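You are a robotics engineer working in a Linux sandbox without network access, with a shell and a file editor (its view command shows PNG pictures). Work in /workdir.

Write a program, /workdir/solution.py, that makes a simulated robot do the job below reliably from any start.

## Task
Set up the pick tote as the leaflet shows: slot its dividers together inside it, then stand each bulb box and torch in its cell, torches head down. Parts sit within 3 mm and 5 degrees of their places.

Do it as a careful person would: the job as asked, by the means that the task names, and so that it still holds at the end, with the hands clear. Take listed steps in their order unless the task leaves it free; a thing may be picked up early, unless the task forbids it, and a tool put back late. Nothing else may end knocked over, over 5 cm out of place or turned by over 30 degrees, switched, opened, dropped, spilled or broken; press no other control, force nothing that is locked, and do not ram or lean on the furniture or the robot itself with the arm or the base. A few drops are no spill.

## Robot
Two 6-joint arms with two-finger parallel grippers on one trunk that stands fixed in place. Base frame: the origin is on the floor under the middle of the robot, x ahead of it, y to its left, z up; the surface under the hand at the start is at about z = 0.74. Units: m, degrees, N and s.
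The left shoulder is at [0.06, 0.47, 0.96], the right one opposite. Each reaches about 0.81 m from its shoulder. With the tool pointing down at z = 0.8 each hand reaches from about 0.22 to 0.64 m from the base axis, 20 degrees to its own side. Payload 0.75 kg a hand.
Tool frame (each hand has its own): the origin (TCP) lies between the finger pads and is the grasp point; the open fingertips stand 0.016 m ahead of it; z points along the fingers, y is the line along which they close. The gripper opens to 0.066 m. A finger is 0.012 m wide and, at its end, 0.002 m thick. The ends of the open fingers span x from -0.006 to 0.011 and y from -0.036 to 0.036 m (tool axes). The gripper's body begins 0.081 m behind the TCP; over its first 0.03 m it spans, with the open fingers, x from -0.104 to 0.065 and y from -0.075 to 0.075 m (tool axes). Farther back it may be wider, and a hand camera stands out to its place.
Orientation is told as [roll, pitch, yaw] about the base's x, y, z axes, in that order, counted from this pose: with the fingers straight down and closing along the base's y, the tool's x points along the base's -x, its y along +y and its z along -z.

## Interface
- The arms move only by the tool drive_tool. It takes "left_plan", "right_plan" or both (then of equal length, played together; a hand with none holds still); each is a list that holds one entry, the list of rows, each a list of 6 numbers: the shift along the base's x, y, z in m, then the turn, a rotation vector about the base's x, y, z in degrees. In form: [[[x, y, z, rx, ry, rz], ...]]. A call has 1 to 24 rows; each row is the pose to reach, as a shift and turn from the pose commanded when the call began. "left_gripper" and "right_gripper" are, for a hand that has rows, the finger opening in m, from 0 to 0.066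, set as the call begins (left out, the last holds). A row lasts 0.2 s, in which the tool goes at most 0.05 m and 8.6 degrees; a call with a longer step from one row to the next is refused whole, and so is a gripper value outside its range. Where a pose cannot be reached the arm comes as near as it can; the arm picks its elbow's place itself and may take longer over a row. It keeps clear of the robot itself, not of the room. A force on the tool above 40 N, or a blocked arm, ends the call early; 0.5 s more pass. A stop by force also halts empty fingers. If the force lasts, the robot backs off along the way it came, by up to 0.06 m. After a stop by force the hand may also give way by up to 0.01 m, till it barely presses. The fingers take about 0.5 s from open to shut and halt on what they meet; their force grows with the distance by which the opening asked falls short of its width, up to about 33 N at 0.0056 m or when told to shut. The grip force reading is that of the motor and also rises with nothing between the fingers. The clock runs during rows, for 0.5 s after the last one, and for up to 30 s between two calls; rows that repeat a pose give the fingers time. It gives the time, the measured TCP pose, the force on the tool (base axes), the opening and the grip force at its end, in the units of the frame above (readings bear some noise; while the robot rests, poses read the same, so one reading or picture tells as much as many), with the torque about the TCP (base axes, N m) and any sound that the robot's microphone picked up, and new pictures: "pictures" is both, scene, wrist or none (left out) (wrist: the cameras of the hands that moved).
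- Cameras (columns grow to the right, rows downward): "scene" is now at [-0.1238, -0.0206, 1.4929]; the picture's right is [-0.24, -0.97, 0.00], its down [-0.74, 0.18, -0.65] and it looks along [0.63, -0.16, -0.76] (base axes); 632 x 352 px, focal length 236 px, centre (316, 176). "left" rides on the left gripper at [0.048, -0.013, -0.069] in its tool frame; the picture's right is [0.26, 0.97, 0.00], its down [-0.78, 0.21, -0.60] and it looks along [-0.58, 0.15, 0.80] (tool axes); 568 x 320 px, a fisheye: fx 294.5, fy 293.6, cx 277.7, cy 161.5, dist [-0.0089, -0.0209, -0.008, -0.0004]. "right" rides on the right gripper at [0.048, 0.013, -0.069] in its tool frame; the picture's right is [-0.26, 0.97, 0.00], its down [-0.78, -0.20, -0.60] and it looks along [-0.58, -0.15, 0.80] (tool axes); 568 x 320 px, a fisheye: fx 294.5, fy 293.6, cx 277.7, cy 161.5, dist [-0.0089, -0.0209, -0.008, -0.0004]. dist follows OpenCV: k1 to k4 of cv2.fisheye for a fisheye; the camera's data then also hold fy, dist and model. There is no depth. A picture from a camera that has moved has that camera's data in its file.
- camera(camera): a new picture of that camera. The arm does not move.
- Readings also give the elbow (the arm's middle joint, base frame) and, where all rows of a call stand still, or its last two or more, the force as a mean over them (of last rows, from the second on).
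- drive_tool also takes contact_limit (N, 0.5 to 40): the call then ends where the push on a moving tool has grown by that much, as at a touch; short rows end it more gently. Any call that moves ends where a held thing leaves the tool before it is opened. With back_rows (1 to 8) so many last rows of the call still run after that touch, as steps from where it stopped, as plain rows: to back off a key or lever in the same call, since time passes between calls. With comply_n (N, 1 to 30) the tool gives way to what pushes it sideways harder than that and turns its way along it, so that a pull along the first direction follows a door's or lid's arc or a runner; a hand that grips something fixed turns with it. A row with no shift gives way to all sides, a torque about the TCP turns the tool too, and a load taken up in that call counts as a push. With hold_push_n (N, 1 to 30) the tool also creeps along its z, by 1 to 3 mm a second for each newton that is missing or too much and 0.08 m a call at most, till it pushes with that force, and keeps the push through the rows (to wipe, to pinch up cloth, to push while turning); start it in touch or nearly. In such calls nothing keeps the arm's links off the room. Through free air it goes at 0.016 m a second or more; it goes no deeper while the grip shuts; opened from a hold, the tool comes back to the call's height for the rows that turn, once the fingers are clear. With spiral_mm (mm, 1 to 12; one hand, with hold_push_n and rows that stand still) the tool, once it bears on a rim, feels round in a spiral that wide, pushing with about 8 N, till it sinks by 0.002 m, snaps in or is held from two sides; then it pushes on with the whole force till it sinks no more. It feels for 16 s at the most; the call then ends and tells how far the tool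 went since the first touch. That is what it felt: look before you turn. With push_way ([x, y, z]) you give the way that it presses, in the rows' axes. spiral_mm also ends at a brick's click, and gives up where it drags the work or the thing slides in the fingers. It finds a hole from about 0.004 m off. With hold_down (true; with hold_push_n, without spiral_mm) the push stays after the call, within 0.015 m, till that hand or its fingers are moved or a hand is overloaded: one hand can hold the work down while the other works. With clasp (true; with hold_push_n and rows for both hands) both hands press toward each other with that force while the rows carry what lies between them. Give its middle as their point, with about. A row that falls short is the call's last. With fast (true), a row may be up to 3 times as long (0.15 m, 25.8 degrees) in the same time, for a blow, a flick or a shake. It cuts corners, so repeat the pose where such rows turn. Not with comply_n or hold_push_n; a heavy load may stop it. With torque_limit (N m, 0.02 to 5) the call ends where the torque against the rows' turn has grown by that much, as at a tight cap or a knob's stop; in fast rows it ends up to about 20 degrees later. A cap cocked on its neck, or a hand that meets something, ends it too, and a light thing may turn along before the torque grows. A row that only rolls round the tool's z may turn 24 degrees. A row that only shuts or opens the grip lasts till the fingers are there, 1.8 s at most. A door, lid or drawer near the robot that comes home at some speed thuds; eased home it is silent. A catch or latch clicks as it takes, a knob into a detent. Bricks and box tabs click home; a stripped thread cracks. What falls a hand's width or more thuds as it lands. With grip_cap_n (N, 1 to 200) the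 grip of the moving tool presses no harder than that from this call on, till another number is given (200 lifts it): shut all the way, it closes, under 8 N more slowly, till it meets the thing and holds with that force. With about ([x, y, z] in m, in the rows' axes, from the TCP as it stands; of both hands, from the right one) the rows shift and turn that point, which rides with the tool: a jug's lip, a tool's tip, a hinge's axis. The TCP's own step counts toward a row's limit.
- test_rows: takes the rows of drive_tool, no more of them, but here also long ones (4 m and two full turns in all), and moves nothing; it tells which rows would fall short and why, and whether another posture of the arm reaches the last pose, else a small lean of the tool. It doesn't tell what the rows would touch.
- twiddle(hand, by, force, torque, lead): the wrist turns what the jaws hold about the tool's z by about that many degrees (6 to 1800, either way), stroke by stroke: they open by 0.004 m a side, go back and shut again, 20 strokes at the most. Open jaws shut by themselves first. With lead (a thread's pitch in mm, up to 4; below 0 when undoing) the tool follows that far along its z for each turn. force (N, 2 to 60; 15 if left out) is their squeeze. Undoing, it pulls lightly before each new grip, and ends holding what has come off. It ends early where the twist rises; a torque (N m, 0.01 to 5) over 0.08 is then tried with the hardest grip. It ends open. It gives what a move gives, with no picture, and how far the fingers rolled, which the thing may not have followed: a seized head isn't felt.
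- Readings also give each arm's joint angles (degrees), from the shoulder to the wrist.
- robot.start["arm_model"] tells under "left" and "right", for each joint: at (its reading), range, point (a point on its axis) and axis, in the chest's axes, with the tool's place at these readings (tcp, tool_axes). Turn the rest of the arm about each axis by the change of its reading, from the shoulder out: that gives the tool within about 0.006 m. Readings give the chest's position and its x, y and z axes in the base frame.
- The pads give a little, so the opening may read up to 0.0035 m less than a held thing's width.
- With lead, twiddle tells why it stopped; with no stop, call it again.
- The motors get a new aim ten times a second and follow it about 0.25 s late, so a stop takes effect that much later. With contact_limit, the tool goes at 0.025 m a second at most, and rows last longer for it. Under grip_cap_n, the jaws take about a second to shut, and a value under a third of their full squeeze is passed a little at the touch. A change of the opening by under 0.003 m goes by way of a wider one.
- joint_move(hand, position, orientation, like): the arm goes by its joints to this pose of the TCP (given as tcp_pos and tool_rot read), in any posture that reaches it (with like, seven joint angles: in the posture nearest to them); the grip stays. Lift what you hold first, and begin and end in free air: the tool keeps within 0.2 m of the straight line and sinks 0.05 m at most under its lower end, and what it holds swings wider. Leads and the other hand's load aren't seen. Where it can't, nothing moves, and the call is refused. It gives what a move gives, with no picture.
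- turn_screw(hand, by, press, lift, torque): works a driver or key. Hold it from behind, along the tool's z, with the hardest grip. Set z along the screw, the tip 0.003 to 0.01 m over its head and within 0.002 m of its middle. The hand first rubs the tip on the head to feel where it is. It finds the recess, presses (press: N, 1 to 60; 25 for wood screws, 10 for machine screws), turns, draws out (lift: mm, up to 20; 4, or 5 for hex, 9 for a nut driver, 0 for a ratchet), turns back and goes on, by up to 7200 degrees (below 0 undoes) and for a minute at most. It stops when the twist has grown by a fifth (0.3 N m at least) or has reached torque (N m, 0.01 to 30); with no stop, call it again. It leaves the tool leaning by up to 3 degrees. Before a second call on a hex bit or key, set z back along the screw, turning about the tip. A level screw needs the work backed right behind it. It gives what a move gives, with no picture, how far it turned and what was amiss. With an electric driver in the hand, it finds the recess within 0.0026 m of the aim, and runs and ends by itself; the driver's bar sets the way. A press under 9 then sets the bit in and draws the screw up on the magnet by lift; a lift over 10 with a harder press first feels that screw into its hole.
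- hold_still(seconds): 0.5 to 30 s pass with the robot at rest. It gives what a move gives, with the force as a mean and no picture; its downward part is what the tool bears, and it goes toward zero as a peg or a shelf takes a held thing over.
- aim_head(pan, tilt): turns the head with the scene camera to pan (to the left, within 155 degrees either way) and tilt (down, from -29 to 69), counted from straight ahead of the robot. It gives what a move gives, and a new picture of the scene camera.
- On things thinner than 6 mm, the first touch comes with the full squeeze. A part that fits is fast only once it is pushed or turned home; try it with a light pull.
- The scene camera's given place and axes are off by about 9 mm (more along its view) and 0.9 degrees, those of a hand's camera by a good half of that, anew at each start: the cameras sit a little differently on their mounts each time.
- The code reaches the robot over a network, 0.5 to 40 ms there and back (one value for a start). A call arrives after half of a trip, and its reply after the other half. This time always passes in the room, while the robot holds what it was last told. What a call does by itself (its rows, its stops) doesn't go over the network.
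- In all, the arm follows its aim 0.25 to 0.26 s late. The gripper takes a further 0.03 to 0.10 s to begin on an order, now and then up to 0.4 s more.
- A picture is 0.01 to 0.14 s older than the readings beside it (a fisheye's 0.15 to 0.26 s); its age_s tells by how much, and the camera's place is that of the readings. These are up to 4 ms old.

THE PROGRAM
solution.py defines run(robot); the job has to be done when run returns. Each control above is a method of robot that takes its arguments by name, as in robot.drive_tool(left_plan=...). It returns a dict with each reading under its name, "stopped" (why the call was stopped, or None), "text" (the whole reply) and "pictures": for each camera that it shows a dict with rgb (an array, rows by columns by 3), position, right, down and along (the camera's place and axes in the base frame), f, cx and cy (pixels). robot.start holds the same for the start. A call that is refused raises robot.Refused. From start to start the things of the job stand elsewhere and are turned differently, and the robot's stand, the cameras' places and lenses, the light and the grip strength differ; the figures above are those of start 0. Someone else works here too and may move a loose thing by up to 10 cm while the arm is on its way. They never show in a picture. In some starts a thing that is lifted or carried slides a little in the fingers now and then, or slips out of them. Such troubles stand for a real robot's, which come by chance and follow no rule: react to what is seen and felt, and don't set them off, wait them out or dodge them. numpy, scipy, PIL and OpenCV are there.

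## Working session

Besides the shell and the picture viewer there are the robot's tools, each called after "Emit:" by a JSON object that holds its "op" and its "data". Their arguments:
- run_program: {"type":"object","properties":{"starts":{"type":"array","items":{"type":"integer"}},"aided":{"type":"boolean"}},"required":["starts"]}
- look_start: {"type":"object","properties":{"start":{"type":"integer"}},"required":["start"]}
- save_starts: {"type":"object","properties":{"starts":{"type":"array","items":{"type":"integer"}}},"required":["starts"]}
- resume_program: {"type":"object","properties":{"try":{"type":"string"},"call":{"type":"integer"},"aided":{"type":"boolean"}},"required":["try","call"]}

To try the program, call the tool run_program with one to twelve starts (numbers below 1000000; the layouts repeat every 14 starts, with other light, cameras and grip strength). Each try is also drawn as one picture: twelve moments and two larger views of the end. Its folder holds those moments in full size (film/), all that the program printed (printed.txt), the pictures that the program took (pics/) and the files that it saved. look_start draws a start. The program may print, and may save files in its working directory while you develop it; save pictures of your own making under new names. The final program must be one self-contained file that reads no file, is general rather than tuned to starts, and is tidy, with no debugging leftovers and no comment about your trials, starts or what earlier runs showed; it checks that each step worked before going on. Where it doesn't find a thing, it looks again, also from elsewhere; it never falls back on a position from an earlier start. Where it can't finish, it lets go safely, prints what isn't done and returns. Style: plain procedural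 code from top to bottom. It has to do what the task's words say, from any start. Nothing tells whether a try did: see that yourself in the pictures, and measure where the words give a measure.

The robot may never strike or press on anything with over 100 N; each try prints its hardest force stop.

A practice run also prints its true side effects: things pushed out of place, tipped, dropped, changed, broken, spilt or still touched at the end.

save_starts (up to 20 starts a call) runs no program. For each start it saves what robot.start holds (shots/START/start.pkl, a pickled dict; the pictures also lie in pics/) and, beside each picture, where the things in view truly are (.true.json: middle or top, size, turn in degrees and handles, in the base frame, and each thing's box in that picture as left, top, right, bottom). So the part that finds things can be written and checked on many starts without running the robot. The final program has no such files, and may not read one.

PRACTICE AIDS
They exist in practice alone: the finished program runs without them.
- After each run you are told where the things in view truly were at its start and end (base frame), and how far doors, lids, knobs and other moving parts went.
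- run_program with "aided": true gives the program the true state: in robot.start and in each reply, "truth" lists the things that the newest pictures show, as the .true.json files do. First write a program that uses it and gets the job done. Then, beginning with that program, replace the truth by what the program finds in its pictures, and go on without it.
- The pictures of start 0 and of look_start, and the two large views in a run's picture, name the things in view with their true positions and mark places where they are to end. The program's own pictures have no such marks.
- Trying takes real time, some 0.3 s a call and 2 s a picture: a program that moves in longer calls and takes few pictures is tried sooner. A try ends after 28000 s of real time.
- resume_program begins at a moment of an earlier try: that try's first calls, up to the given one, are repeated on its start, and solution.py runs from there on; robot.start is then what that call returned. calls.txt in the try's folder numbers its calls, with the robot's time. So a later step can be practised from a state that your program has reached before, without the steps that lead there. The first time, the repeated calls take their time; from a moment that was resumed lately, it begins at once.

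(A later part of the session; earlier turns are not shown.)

```bash
cd /workdir; for d in runs/021_start*; do echo "== $d plans $(grep -c ^PLAN $d/dbg.txt)"; grep "^FORCED\|still held\|^The \|^Not\|STOP" $d/dbg.txt | cut -c1-100 | tr '\n' ';'; echo; done; grep -h "^CHECK" runs/021_start*/dbg.txt | awk '{print $NF}' | sort -n | tail -6 | tr '\n' ' '
```

```text
== runs/021_start70 plans 17
FORCED DROP blue bulb box [ 0.51 -0.    0.85] lean 0;The blue bulb box: it slipped out.;FORCED DROP blue bulb box [0.51 0.   0.8 ] lean 0;   (still held);FORCED DROP green torch [ 0.51 -0.32  0.97] lean 27;The green torch: it slipped out.;The tote is set up.;
== runs/021_start71 plans 16
FORCED DROP orange bulb box [ 0.47 -0.11  0.92] lean 0;The orange bulb box: it slipped out.;FORCED DROP blue bulb box [ 0.47 -0.05  0.8 ] lean 0;   (still held);The blue bulb box: it is off the middle of its place.;FORCED DROP purple bulb box [ 0.47 -0.17  0.83] lean 0;The purple bulb box: it slipped out.;The tote is set up.;
== runs/021_start72 plans 18
FORCED DROP blue bulb box [0.51 0.1  0.96] lean 0;The blue bulb box: it slipped out.;FORCED DROP red torch [ 0.63 -0.11  0.98] lean 1;The red torch: it slipped out.;The green torch: it is off the middle of its place.;FORCED DROP green torch [ 0.45 -0.01  0.87] lean 0;The green torch: it slipped out.;The red torch: it is off the middle of its place.;The tote is set up.;
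== runs/021_start73 plans 17
The purple bulb box: it is off the middle of its place.;FORCED DROP blue bulb box [ 0.49 -0.01  0.81] lean 0;   (still held);FORCED DROP blue bulb box [0.49 0.05 0.8 ] lean 0;   (still held);FORCED DROP purple bulb box [ 0.49 -0.12  0.82] lean 0;   (still held);The red torch: it is off the middle of its place.;The tote is set up.;
== runs/021_start74 plans 17
FORCED DROP orange bulb box [0.29 0.44 0.94] lean 89;The orange bulb box: it slipped out.;FORCED DROP orange bulb box [ 0.5  -0.05  0.85] lean 0;The orange bulb box: it slipped out.;FORCED DROP blue bulb box [ 0.49 -0.01  0.96] lean 0;The blue bulb box: it slipped out.;The green torch: it is off the middle of its place.;The tote is set up.;
== runs/021_start75 plans 18
FORCED DROP purple bulb box [ 0.47 -0.36  0.96] lean 12;The purple bulb box: it slipped out.;FORCED DROP blue bulb box [ 0.46 -0.3   0.82] lean 0;   (still held);   STOP right stopped in row 1 (right hand): the held thing left the tool; the commanded pose is now;The blue bulb box: it slipped out.;FORCED DROP blue bulb box [ 0.45 -0.09  0.84] lean 0;The blue bulb box: it slipped out.;The red torch: it is not where it was.;   STOP right stopped in row 12 (right hand): the held thing left the tool; the commanded pose is no;The red torch: it slipped out.;The tote is set up.;
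== runs/021_start77 plans 19
FORCED DROP blue bulb box [ 0.59 -0.19  0.95] lean 91;The blue bulb box: it slipped out.;FORCED DROP orange bulb box [0.39 0.36 0.78] lean 89;The orange bulb box: it slipped out.;FORCED DROP orange bulb box [0.37 0.18 0.86] lean 89;The orange bulb box: it slipped out.;The tote is set up.;
== runs/021_start78 plans 17
FORCED DROP orange bulb box [ 0.51 -0.07  0.8 ] lean 0;   (still held);FORCED DROP blue bulb box [ 0.49 -0.04  0.96] lean 6;The blue bulb box: it slipped out.;FORCED DROP blue bulb box [0.35 0.26 0.82] lean 88;The blue bulb box: it slipped out.;The green torch: it is off the middle of its place.;The tote is set up.;
== runs/021_start80 plans 18
FORCED DROP blue bulb box [0.5  0.06 0.93] lean 0;The blue bulb box: it slipped out.;FORCED DROP blue bulb box [0.49 0.06 0.95] lean 1;The blue bulb box: it slipped out.;FORCED DROP green torch [ 0.45 -0.46  0.82] lean 93;The green torch: it slipped out.;The green torch: it is not where it was.;The green torch: it is not where it was.;The red torch: it is off the middle of its place.;The tote is set up.;
== runs/021_start81 plans 16
The orange bulb box: the way to it is blocked.;FORCED DROP blue bulb box [0.44 0.06 0.83] lean 0;   (still held);   STOP left stopped in row 8 (left hand): the held thing left the tool; the commanded pose is now t;The blue bulb box: it slipped out.;FORCED DROP green torch [0.38 0.01 0.81] lean 0;   (still held);FORCED DROP red torch [ 0.39 -0.18  0.99] lean 0;The red torch: it slipped out.;The tote is set up.;
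0.62 0.63 0.64 0.64 0.64 0.72 
```

```bash
cd /workdir && python3 build.py final && wc solution.py m/*.py && cat build.py
```

```text
  2085  13476 109035 solution.py
    81    351   2633 m/a_base.py
   209   1419  11044 m/b_shapes.py
    97    603   4729 m/c_arm.py
   248   1644  13729 m/d_vision.py
    86    533   4458 m/e_room.py
   213   1240  10120 m/f_motion.py
   194   1208  10435 m/g_survey.py
   155   1135   8968 m/h_items.py
   203   1627  13125 m/i_plan.py
   420   2877  23227 m/j_handle.py
   209   1170   9821 m/k_task.py
  4200  27283 221324 total
import sys,glob,re
def source(final=False,upto='zz',extra=None):
    s=''.join(open(f).read() for f in sorted(glob.glob('/workdir/m/*.py')) if f.split('/')[-1][:len(upto)]<=upto)
    if final: s=''.join(l for l in s.splitlines(True) if not l.rstrip().endswith('#DBG'))
    else: s+='\n'+open('/workdir/dbg.py').read()
    if extra: s+='\n'+open(extra).read()
    return s
if __name__=='__main__':
    a=sys.argv[1:]
    open('/workdir/solution.py','w').write(source(final='final' in a,extra=next((x for x in a if x.endswith('.py')),None)))
```

```bash
cd /workdir && sed -n 1,480p solution.py
```

```text
"""Sets up the pick tote: slots the dividers together, then stands the bulb boxes and torches in their cells.

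The head camera finds the kit, which fixes the world frame. Each arm is then calibrated against the kit with its own
camera. Every part is looked at before it is gripped, again in the hand, and once more where it was put.
Lengths are in m, joint angles in degrees, and poses are 4 x 4 matrices.
"""
import itertools

import cv2
import numpy as np
from scipy.spatial import ConvexHull
from scipy.spatial.transform import Rotation

RANDOM = np.random.default_rng(0)
UP = np.array([0.0, 0.0, 1.0])


# ---------------------------------------------------------------- poses

def shift(x=0.0, y=0.0, z=0.0):
    x, y, z = np.broadcast_arrays(x, y, z)
    pose = np.tile(np.eye(4), x.shape + (1, 1))
    pose[..., 0, 3], pose[..., 1, 3], pose[..., 2, 3] = x, y, z
    return pose


def spin(axis, degrees):
    angle = np.radians(degrees)
    pose = np.tile(np.eye(4), np.shape(angle) + (1, 1))
    i, j = {"x": (1, 2), "y": (2, 0), "z": (0, 1)}[axis]
    pose[..., i, i] = pose[..., j, j] = np.cos(angle)
    pose[..., j, i] = np.sin(angle)
    pose[..., i, j] = -np.sin(angle)
    return pose


def nudge(pose, step):
    """Shifts a pose by step[:3] and turns it about its own origin by the rotation vector step[3:]."""
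    step = np.asarray(step, float)
    turn = Rotation.from_rotvec(step[..., 3:].reshape(-1, 3)).as_matrix().reshape(step.shape[:-1] + (3, 3))
    axes = turn @ pose[..., :3, :3]
    moved = np.tile(np.eye(4), axes.shape[:-2] + (1, 1))
    moved[..., :3, :3] = axes
    moved[..., :3, 3] = pose[..., :3, 3] + step[..., :3]
    return moved


def offset(goal, pose):
    """The step that nudges pose onto goal."""
    turn = goal[..., :3, :3] @ pose[..., :3, :3].swapaxes(-1, -2)
    vector = Rotation.from_matrix(turn.reshape(-1, 3, 3)).as_rotvec().reshape(turn.shape[:-1])
    return np.concatenate([goal[..., :3, 3] - pose[..., :3, 3], vector], -1)


def inverse(pose):
    return np.linalg.inv(pose)


def carried(pose, points):
    return points @ pose[..., :3, :3].swapaxes(-1, -2) + pose[..., None, :3, 3]


def length(vectors):
    return np.linalg.norm(vectors, axis=-1)


def unit(vectors):
    return vectors / (length(vectors)[..., None] + 1e-12)


def spread(*sigmas):
    """Covariance of a step from six deviations, given in mm and degrees."""
    return np.diag(np.r_[np.array(sigmas[:3]) / 1000, np.radians(sigmas[3:])] ** 2)


def heading(pose):
    return np.degrees(np.arctan2(pose[1, 0], pose[0, 0]))


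def lean(pose):
    return np.degrees(np.arccos(np.clip(pose[..., 2, 2], -1, 1)))


# ---------------------------------------------------------------- shapes, each a set of convex parts

COLOURS = dict(tote=(62, 64, 74), board=(135, 140, 138), wood=(150, 95, 22), white=(205, 205, 200),
               yellow=(200, 165, 50), black=(42, 42, 44), blue=(45, 90, 175), orange=(200, 95, 45),
               purple=(90, 45, 150), red=(125, 18, 20), green=(20, 85, 32), handle=(70, 115, 175), tape=(185, 125, 55),
               paper=(215, 215, 210), red_sheen=(135, 60, 60), green_sheen=(55, 100, 62))
TINT = {name: k for k, name in enumerate(COLOURS)}
PALETTE = np.array(list(COLOURS.values()), float)

TABLE_Z, BOARD_Z, FLOOR_Z, RIM_Z = 0.74, 0.749, 0.753, 0.805
BOARD_HALF = np.array([0.145, 0.4])
PITCH = 0.057
STANDS = [("long", -0.1, 0.0), ("short", -0.06, 0.205), ("short", 0.015, 0.205), ("short", 0.09, 0.205)]
TOTE_AHEAD = 0.025
WELL_ON_TABLE = 0.5
DIVIDERS, ITEMS = ("long", "short"), ("box", "torch")
HEIGHT = dict(box=0.095, torch=0.113, long=0.05, short=0.05)
THICKNESS = dict(box=0.042, torch=0.025, long=0.003, short=0.003)


def block(x0, x1, y0, y1, z0, z1, colour):
    return np.array(list(itertools.product((x0, x1), (y0, y1), (z0, z1))), float), colour


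def drum(z0, r0, z1, r1, colour, x=0.0, y=0.0):
    angles = np.radians(np.arange(0, 360, 15))
    return np.array([(x + r * np.cos(a), y + r * np.sin(a), z) for a in angles for z, r in ((z0, r0), (z1, r1))]), colour


def card(y0, y1, z0, z1, bevel_z, colour):
    """A piece of a divider, with the two corners at height bevel_z cut off."""
    inward = 0.002 if bevel_z == z0 else -0.002
    other = z0 + z1 - bevel_z
    outline = [(y0, other), (y1, other), (y0, bevel_z + inward), (y1, bevel_z + inward),
               (y0 + 0.002, bevel_z), (y1 - 0.002, bevel_z)]
    return np.array([(x, y, z) for x in (-0.0015, 0.0015) for y, z in outline]), colour


def make_shape(parts, patches=200):
    """Planes for ray casting, short pieces of the edges, and patches that cover the surface."""
    planes, edges, triangles = [], [], []
    for k, (corners, colour) in enumerate(parts):
        hull = ConvexHull(corners)
        faces, face = np.unique(hull.equations.round(7), axis=0, return_inverse=True)
        planes.append(faces)
        for i, triangle in enumerate(hull.simplices):
            triangles.append(np.r_[corners[triangle].ravel(), hull.equations[i, :3], TINT[colour]])
            for j, other in enumerate(hull.neighbors[i]):
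                a, b = corners[np.delete(triangle, j)]
                count = int(length(b - a) / 0.015) + 1 if face[i] < face[other] else 0
                edges += [np.r_[a + (b - a) * n / count, (b - a) / count, faces[face[i], :3], faces[face[other], :3]]
                          for n in range(count)]
    most = max(len(p) for p in planes)
    planes = np.stack([np.resize(p, (most, 4)) for p in planes], 1)
    triangles = np.array(triangles)
    a, b, c = triangles[:, 0:3], triangles[:, 3:6], triangles[:, 6:9]
    area = length(np.cross(b - a, c - a)) / 2
    pick = np.searchsorted(np.cumsum(area), (np.arange(patches) + 0.5) / patches * area.sum())
    u, v = np.sqrt(np.arange(patches) * 0.7549 % 1)[:, None], (np.arange(patches) * 0.5698 % 1)[:, None]
    points, normals = (1 - u) * a[pick] + u * (1 - v) * b[pick] + u * v * c[pick], triangles[pick, 9:12]
    outside = (planes[..., :3] @ (points + 2e-4 * normals).T + planes[..., 3:]).max(0).min(0) > 0
    corners = np.vstack([p[0] for p in parts])
    bounds = np.c_[np.vstack([np.eye(3), -np.eye(3)]), np.r_[-corners.max(0), corners.min(0)]]
    return dict(planes=planes.astype(np.float32), bounds=bounds[:, None].astype(np.float32), corners=corners,
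                parts=[p[0] for p in parts], tints=np.array([TINT[p[1]] for p in parts]),
                edges=np.reshape(edges, (-1, 4, 3)), points=points[outside], normals=normals[outside],
                point_tints=triangles[pick, 12].astype(int)[outside], patch=area.sum() / patches)


def only_patches(shape, keep):
    return dict(shape, **{key: shape[key][keep] for key in ("points", "normals", "point_tints")})


def tote_shape():
    x, y, wall, rim = 0.0557, 0.1128, 0.0027, RIM_Z - BOARD_Z
    parts = [block(-x, x, -y, y, 0, FLOOR_Z - BOARD_Z, "tote"), block(-0.0684, -0.0587, -0.045, 0.045, 0.018, rim, "white")]
    for s in (-1, 1):
        parts += [block(s * x, s * (x + wall), -y - wall, y + wall, 0, rim, "tote"),
                  block(-x, x, s * y, s * (y + wall), 0, rim, "tote"),
                  block(s * (x + wall), s * 0.0634, -0.1242, 0.1242, 0.05, 0.0552, "tote"),
                  block(-x - wall, x + wall, s * (y + wall), s * 0.1242, 0.05, 0.0552, "tote")]
        for r in (-0.0019, 0.0019):
            parts.append(block(r, 2.5 * r, s * y, s * (y - 0.004), 0, 0.051, "tote"))
            parts += [block(s * x, s * (x - 0.004), k + r, k + 2.5 * r, 0, 0.051, "tote") for k in (-PITCH, 0, PITCH)]
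    return make_shape(parts, 700)


TOTE_FLOOR = make_shape([block(-0.0557, 0.0557, -0.1128, 0.1128, 0, FLOOR_Z - BOARD_Z, "tote")])


def board_shape():
    parts = [block(-BOARD_HALF[0], BOARD_HALF[0], -BOARD_HALF[1], BOARD_HALF[1], TABLE_Z - BOARD_Z, 0, "board")]
    parts += [block(x + s * 0.002, x + s * 0.006, y - 0.025, y + 0.025, 0, 0.013, "black")
              for _, x, y in STANDS for s in (-1, 1)]
    return make_shape(parts, 900)


def table_shape():
    """The table's top, with patches only on the strip round the board."""
    shape = make_shape([block(-0.25, 0.55, -1.0, 0.62, -0.04, TABLE_Z - BOARD_Z, "wood")], 5000)
    return only_patches(shape, (np.abs(shape["points"][:, :2]) < BOARD_HALF + 0.045).all(1))


def long_shape():
    ends = [-0.1115] + [k + s for k in (-PITCH, 0, PITCH) for s in (-0.002, 0.002)] + [0.1115]
    return make_shape([card(ends[0], ends[-1], 0, 0.0245, 0, "yellow")]
                      + [card(a, b, 0.0245, 0.05, 0.05, "yellow") for a, b in zip(ends[::2], ends[1::2])], 240)


def short_shape():
    return make_shape([card(-0.055, 0.055, 0.0255, 0.05, 0.05, "white"), card(-0.055, -0.002, 0, 0.0255, 0, "white"),
                       card(0.002, 0.055, 0, 0.0255, 0, "white")], 100)


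def box_shape(colour):
    """A bulb box, with no patches where the bulb is printed on it."""
    layers = ((0, 2e-5, colour), (2e-5, 0.021, "white"), (0.021, 0.095, colour))
    parts = [block(-0.0208, 0.0208, -0.0208, 0.0208, *layer) for layer in layers]
    shape = make_shape(parts + [drum(0.094, 0.0088, 0.0951, 0.0088, "white")], 280)
    across, z = np.abs(shape["points"][:, :2]), shape["points"][:, 2]
    return only_patches(shape, (np.hypot(across.min(1), 0.7 * (z - 0.063)) > 0.011) & ((z < 0.094) | (length(across) > 0.009)))


def torch_shape(colour):
    """A torch on its head. The straight parts of its shiny body mirror what is round them."""
    sheen = colour + "_sheen"
    return make_shape([drum(0, 0.0205, 0.008, 0.0205, "black"), drum(0.008, 0.02, 0.0285, 0.02, sheen),
                       drum(0.0285, 0.02, 0.0424, 0.0133, colour), drum(0.0424, 0.0133, 0.1, 0.0133, sheen),
                       drum(0.1, 0.0139, 0.11, 0.0136, "black"), drum(0.11, 0.0069, 0.113, 0.0065, "black")], 280)


def leaflet_shape():
    """The leaning card, with the room under it counted as solid."""
    wedge = np.array([(x, y, z) for x, z in ((0, 0), (0.135, 0.265)) for y in (-0.21, 0.21)] + [(0.135, -0.15, 0), (0.135, 0.15, 0)])
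    shape = make_shape([(wedge, "paper")], 900)
    edges = shape["edges"]
    return dict(only_patches(shape, shape["normals"][:, 2] > 0.4), edges=edges[edges[:, 2:, 2].max(1) > 0.4])


def tape_gun_shape():
    return make_shape([drum(0, 0.055, 0.056, 0.055, "tape"), drum(0.056, 0.037, 0.06, 0.037, "handle"),
                       block(-0.187, -0.061, -0.041, -0.017, 0.008, 0.046, "handle"),
                       drum(0, 0.011, 0.056, 0.011, "black", 0.105, -0.057)], 400)


def feeder_shape():
    return make_shape([block(-0.06, 0.06, -0.06, 0.06, 0, 0.073, "black"), block(-0.075, 0.04, -0.038, 0.038, 0.073, 0.076, "white")])


# Cross sections of a finger: z in the tool frame, its extent along x, and its extent outward from the opening.
FINGER = np.array([(0.0158, -0.0014, 0.0084, 0.0, 0.0019), (-0.015, -0.0123, 0.0146, 0.003, 0.0153),
                   (-0.03, -0.0176, 0.019, 0.0044, 0.022), (-0.05, -0.025, 0.026, 0.006, 0.03),
                   (-0.078, -0.028, 0.028, 0.008, 0.035)])


def finger_parts(opening, sections=FINGER):
    return [(np.array([(x, side * (opening / 2 + t), z) for z, *extent in pair for x in extent[:2] for t in extent[2:]]), "black")
            for side in (-1, 1) for pair in zip(sections, sections[1:])]


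def make_thing(kind, shape, pose, colour=None):
    return dict(kind=kind, shape=shape, pose=pose, colour=colour, placed=False, astray=False, grudge=0, drags=0, retries=0)


def without(things, *left_out):
    return [thing for thing in things if not any(thing is other for other in left_out)]


def of_kind(things, *kinds):
    return [thing for thing in things if thing["kind"] in kinds]


def inside(things, points, depth):
    """Which points lie at least that deep within one of the things; a negative depth counts what is near them too."""
    within = np.zeros(len(points), bool)
    for thing in things:
        planes = thing["shape"]["planes"] @ inverse(thing["pose"])
        within |= (planes[..., :3] @ points.T + planes[..., 3:]).max(0).min(0) < -depth
    return within


def entries(planes, origin, rays):
    """How far along each ray it enters each convex part; 9 where it misses."""
    slope = planes[..., :3] @ rays.T
    reach = (planes[..., :3] @ origin + planes[..., 3])[..., None] / -np.where(slope == 0, np.float32(1e-9), slope)
    first = np.where(slope < 0, reach, 0).max(0)
    return np.where(first < np.where(slope < 0, 9, reach).min(0), first, 9)


def cast(things, origin, rays):
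    """What each ray meets first: its distance, its tint, its expected colour and the index of the thing."""
    depth, who = np.full(len(rays), 9.0), np.full(len(rays), -1)
    tint, upward = np.full(len(rays), TINT["tote"]), np.ones(len(rays))
    for k, thing in enumerate(things):
        shape, axes = thing["shape"], thing["pose"][:3, :3]
        start, ways = ((origin - thing["pose"][:3, 3]) @ axes).astype(np.float32), (rays @ axes).astype(np.float32)
        near = np.nonzero(entries(shape["bounds"], start, ways)[0] < depth)[0]
        if len(near):
            reach = entries(shape["planes"], start, ways[near])
            part, reach = reach.argmin(0), reach.min(0)
            hit = reach < depth[near]
            near, part = near[hit], part[hit]
            depth[near], who[near], tint[near] = reach[hit], k, shape["tints"][part]
            planes = shape["planes"][:, part]
            face = ((planes[..., :3] * (start + ways[near] * reach[hit, None])).sum(-1) + planes[..., 3]).argmax(0)
            upward[near] = planes[face, np.arange(len(near)), :3] @ axes[2]
    return depth, tint, PALETTE[tint] * (0.62 + 0.38 * np.maximum(upward, -0.3))[:, None], who


# ---------------------------------------------------------------- arm model

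HANDS = ("right", "left")
SIDE = dict(left=1, right=-1)
SHOULDER = {hand: np.array([0.06, 0.47 * side, 0.96]) for hand, side in SIDE.items()}
TOOL_DOWN = spin("y", 180)
HAND_LENGTH, LINK, ELBOW_AHEAD = 0.1997, 0.3, 0.05955
LOWEST = np.array([-170, -95, 24, -150, 12, -168])
HIGHEST = np.array([170, 68, 172, 150, 122, 168])

# Calibration of an arm: joint zeros, camera mount, shift and tilt of the shoulder, two link lengths.
ZEROS, MOUNT, FOOT, LINKS = slice(0, 6), slice(6, 12), slice(12, 18), slice(18, 20)
NOMINAL = np.zeros(20)
DOUBT = np.r_[2, 2, 2, 5, 2.5, 2.5, [0.008] * 3, [0.009] * 3, 0.016, 0.016, 0.006, 0.01, 0.01, 0.001, 0.0012, 0.0012]
MODEL_NOISE = spread(0.6, 0.6, 0.6, 0.18, 0.18, 0.18)


def shoulder_pose(hand, calibration):
    return nudge(shift(*SHOULDER[hand]), calibration[..., FOOT])


def arm_poses(hand, joints, calibration=NOMINAL):
    """Poses of elbow, wrist and tool at these joint readings."""
    q = np.moveaxis(joints + calibration[..., ZEROS], -1, 0)
    upper, fore = np.moveaxis(LINK + calibration[..., LINKS], -1, 0)
    elbow = shoulder_pose(hand, calibration) @ spin("z", q[0]) @ spin("y", q[1]) @ shift(ELBOW_AHEAD, 0, upper)
    wrist = elbow @ spin("y", q[2]) @ shift(z=fore)
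    return elbow, wrist, wrist @ spin("z", q[3]) @ spin("y", q[4]) @ spin("z", q[5]) @ shift(z=HAND_LENGTH)


def joints_for(hand, tool, calibration=NOMINAL):
    """Joint readings that put the tool at this pose; out of reach, the arm is returned stretched."""
    local = inverse(shoulder_pose(hand, calibration)) @ tool
    x, y, z = np.moveaxis(local[..., :3, 3] - HAND_LENGTH * local[..., :3, 2], -1, 0)
    upper, fore = LINK + calibration[LINKS]
    kink, upper = np.arctan2(ELBOW_AHEAD, upper), np.hypot(ELBOW_AHEAD, upper)
    bend = np.arccos(np.clip((x * x + y * y + z * z - upper ** 2 - fore ** 2) / (2 * upper * fore), -1, 1))
    rise = np.arctan2(np.hypot(x, y), z) - np.arctan2(fore * np.sin(bend), upper + fore * np.cos(bend))
    waist, pitch, elbow = np.degrees([np.arctan2(y, x), rise - kink, bend + kink])
    rest = spin("y", -pitch - elbow) @ spin("z", -waist) @ local
    wrist = np.degrees([np.arctan2(rest[..., 1, 2], rest[..., 0, 2]), np.arccos(np.clip(rest[..., 2, 2], -1, 1)),
                        np.arctan2(rest[..., 2, 1], -rest[..., 2, 0])])
    return np.stack([waist, pitch, elbow, *wrist], -1) - calibration[ZEROS]


def joint_room(joints):
    """Degrees left to the nearest joint limit."""
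    return np.minimum(joints - LOWEST, HIGHEST - joints).min(-1)


def read_tool(hand, reply):
    pose = shift(*reply[hand + "_tcp_pos"])
    pose[:3, :3] = Rotation.from_euler("xyz", reply[hand + "_tool_rot"], degrees=True).as_matrix()
    return pose @ TOOL_DOWN


def camera_mount(hand, calibration):
    """Pose of the hand camera in the tool frame."""
    side = SIDE[hand]
    nominal = shift(0.0478, -0.0126 * side, -0.0688) @ spin("z", 165.13 * side) @ spin("y", 36.67) @ spin("z", -90)
    return nudge(nominal, calibration[..., MOUNT])


def camera_pose(hand, joints, calibration):
    return arm_poses(hand, joints, calibration)[2] @ camera_mount(hand, calibration)


def camera_slopes(hand, joints, calibration):
    """The camera's pose and its derivatives by the calibration, for one row of joints per picture."""
    varied = calibration + np.vstack([NOMINAL, np.diag(DOUBT * 1e-3)])
    poses = camera_pose(hand, joints[:, None], varied)
    return poses[:, 0], offset(poses[:, 1:], poses[:, :1]).swapaxes(1, 2) / (DOUBT * 1e-3)


def calibrate(arm):
    """Fits the arm's calibration to all camera poses that were measured against the kit and against the fingers."""
    hand, sights = arm["hand"], arm["sights"]
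    for _ in range(3):
        calibration = arm["calibration"]
        stiffness = np.diag(DOUBT ** -2.0)
        pull = -stiffness @ calibration
        for mount, weight in arm["mounts"]:
            stiffness[MOUNT, MOUNT] += weight
            pull[MOUNT] += weight @ offset(mount, camera_mount(hand, calibration))
        if sights:
            joints, seen, weights = (np.array(column) for column in zip(*sights))
            poses, slopes = camera_slopes(hand, joints, calibration)
            for error, slope, weight in zip(offset(seen, poses), slopes, weights):
                weight = weight @ inverse(np.eye(6) + MODEL_NOISE @ weight)
                if len(sights) > 4:
                    weight = weight / (1 + error @ weight @ error / 25)
                stiffness += slope.T @ weight @ slope
                pull += slope.T @ weight @ error
        arm["doubt"] = inverse(stiffness)
        arm["calibration"] = calibration + arm["doubt"] @ pull


# ---------------------------------------------------------------- pictures

def make_view(picture):
    rgb = picture["rgb"].astype(np.float32)
    left, _, right = np.linalg.svd(np.array([picture["right"], picture["down"], picture["along"]]).T)
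    pose = shift(*picture["position"])
    pose[:3, :3] = left @ right
    return dict(image=cv2.GaussianBlur(rgb, (0, 0), 0.6), pose=pose, lens=picture.get("dist"),
                focal=np.array([picture["f"], picture.get("fy", picture["f"])]),
                centre=np.array([picture["cx"], picture["cy"]]), clear=np.ones(rgb.shape[:2], np.uint8))


def bulge(lens, angle):
    square = angle * angle
    return 1 + square * (lens[0] + square * (lens[1] + square * (lens[2] + square * lens[3])))


def to_pixels(view, local):
    """Pixels of points given in the camera's frame."""
    if view["lens"] is None:
        scale = 1 / np.maximum(local[..., 2], 1e-3)
    else:
        radius = np.hypot(local[..., 0], local[..., 1]) + 1e-9
        angle = np.minimum(np.arctan2(radius, local[..., 2]), 1.5)
        scale = angle * bulge(view["lens"], angle) / radius
    return local[..., :2] * scale[..., None] * view["focal"] + view["centre"]


def project(view, points):
    return to_pixels(view, (points - view["pose"][:3, 3]) @ view["pose"][:3, :3])


def rays_of(view, pixels):
    flat = (pixels - view["centre"]) / view["focal"]
    radius = length(flat) + 1e-9
    angle = np.arctan(radius)
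    if view["lens"] is not None:
        for _ in range(6):
            angle = np.minimum(radius / bulge(view["lens"], angle), 1.4)
    local = np.concatenate([flat * (np.sin(angle) / radius)[..., None], np.cos(angle)[..., None]], -1)
    return local @ view["pose"][:3, :3].T


def sample(image, pixels):
    """The image at these pixels, interpolated; zero outside it."""
    flat = pixels.reshape(-1, 2).astype(np.float32)
    grid = np.resize(flat, (len(flat) // 1024 + 1, 1024, 2)) if len(flat) else np.zeros((1, 1, 2), np.float32)
    values = cv2.remap(image, grid, None, cv2.INTER_LINEAR).reshape((-1,) + image.shape[2:])
    return values[:len(flat)].reshape(pixels.shape[:-1] + image.shape[2:])


def mask_fingers(view, mount, opening):
    """Marks where a hand camera sees neither the fingers nor the rim of its lens."""
    clear = np.zeros(view["clear"].shape, np.uint8)
    cv2.circle(clear, tuple(int(c) for c in view["centre"]), int(0.97 * view["focal"][0]), 1, -1)
    for corners, _ in finger_parts(opening):
        outline = np.linspace(corners[:, None], corners[None], 5).reshape(-1, 3)
        pixels = to_pixels(view, carried(inverse(mount), outline))
        cv2.fillConvexPoly(clear, cv2.convexHull(pixels.round().astype(np.int32)), 0)
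    view["clear"] = view["clear"] & cv2.erode(clear, np.ones((7, 7)), borderValue=0)


# ---------------------------------------------------------------- fitting shapes to edges

SHAPE_ERROR = 0.0003


def expected_edges(view, targets, things):
    """Points on the targets' edges that this view should show, with the change of colour across each."""
    eye = view["pose"][:3, 3]
    edges = np.vstack([t["shape"]["edges"] @ t["pose"][:3, :3].T + [t["pose"][:3, 3], *np.zeros((3, 3))] for t in targets])
    facing = np.einsum("nij,nj->ni", edges[:, 2:], eye - edges[:, 0]) > 0
    sharp = (edges[:, 2] * edges[:, 3]).sum(1) < 0.93
    edges = edges[(facing[:, 0] != facing[:, 1]) | (facing[:, 0] & sharp)]
    ends = project(view, np.stack([edges[:, 0], edges[:, 0] + edges[:, 1]]))
    spans = length(ends[1] - ends[0]) * sample(view["clear"], np.linspace(*ends, 5)).any(0)
    marks = np.arange(1.0, spans.sum(), np.clip(spans.sum() / 800, 2.5, 5))
    piece = np.searchsorted(np.cumsum(spans), marks)
    points = edges[piece, 0] + edges[piece, 1] * ((np.cumsum(spans)[piece] - marks) / spans[piece])[:, None]
    pixels = project(view, points)
    keep = sample(view["clear"], pixels) > 0
    points, pixels, along = points[keep], pixels[keep], unit(project(view, points + 0.01 * edges[piece, 1]) - pixels)[keep]
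    across = along[:, ::-1] * [-1, 1]
    probes = pixels + np.array([-1.3, -0.15, 0.15, 1.3])[:, None, None] * across
    depth, _, colour, _ = cast(things, eye, rays_of(view, probes.reshape(-1, 2)))
    depth, colour = depth.reshape(4, -1), colour.reshape(4, -1, 3)
    change = colour[2] - colour[1]
    contrast = length(change) / (colour[1] + colour[2] + 20).mean(1)
    distance = length(points - eye)
    keep = np.abs(depth[1:3].min(0) - distance) < 0.001 + 0.012 * distance
    if "any_colour" in view:
```

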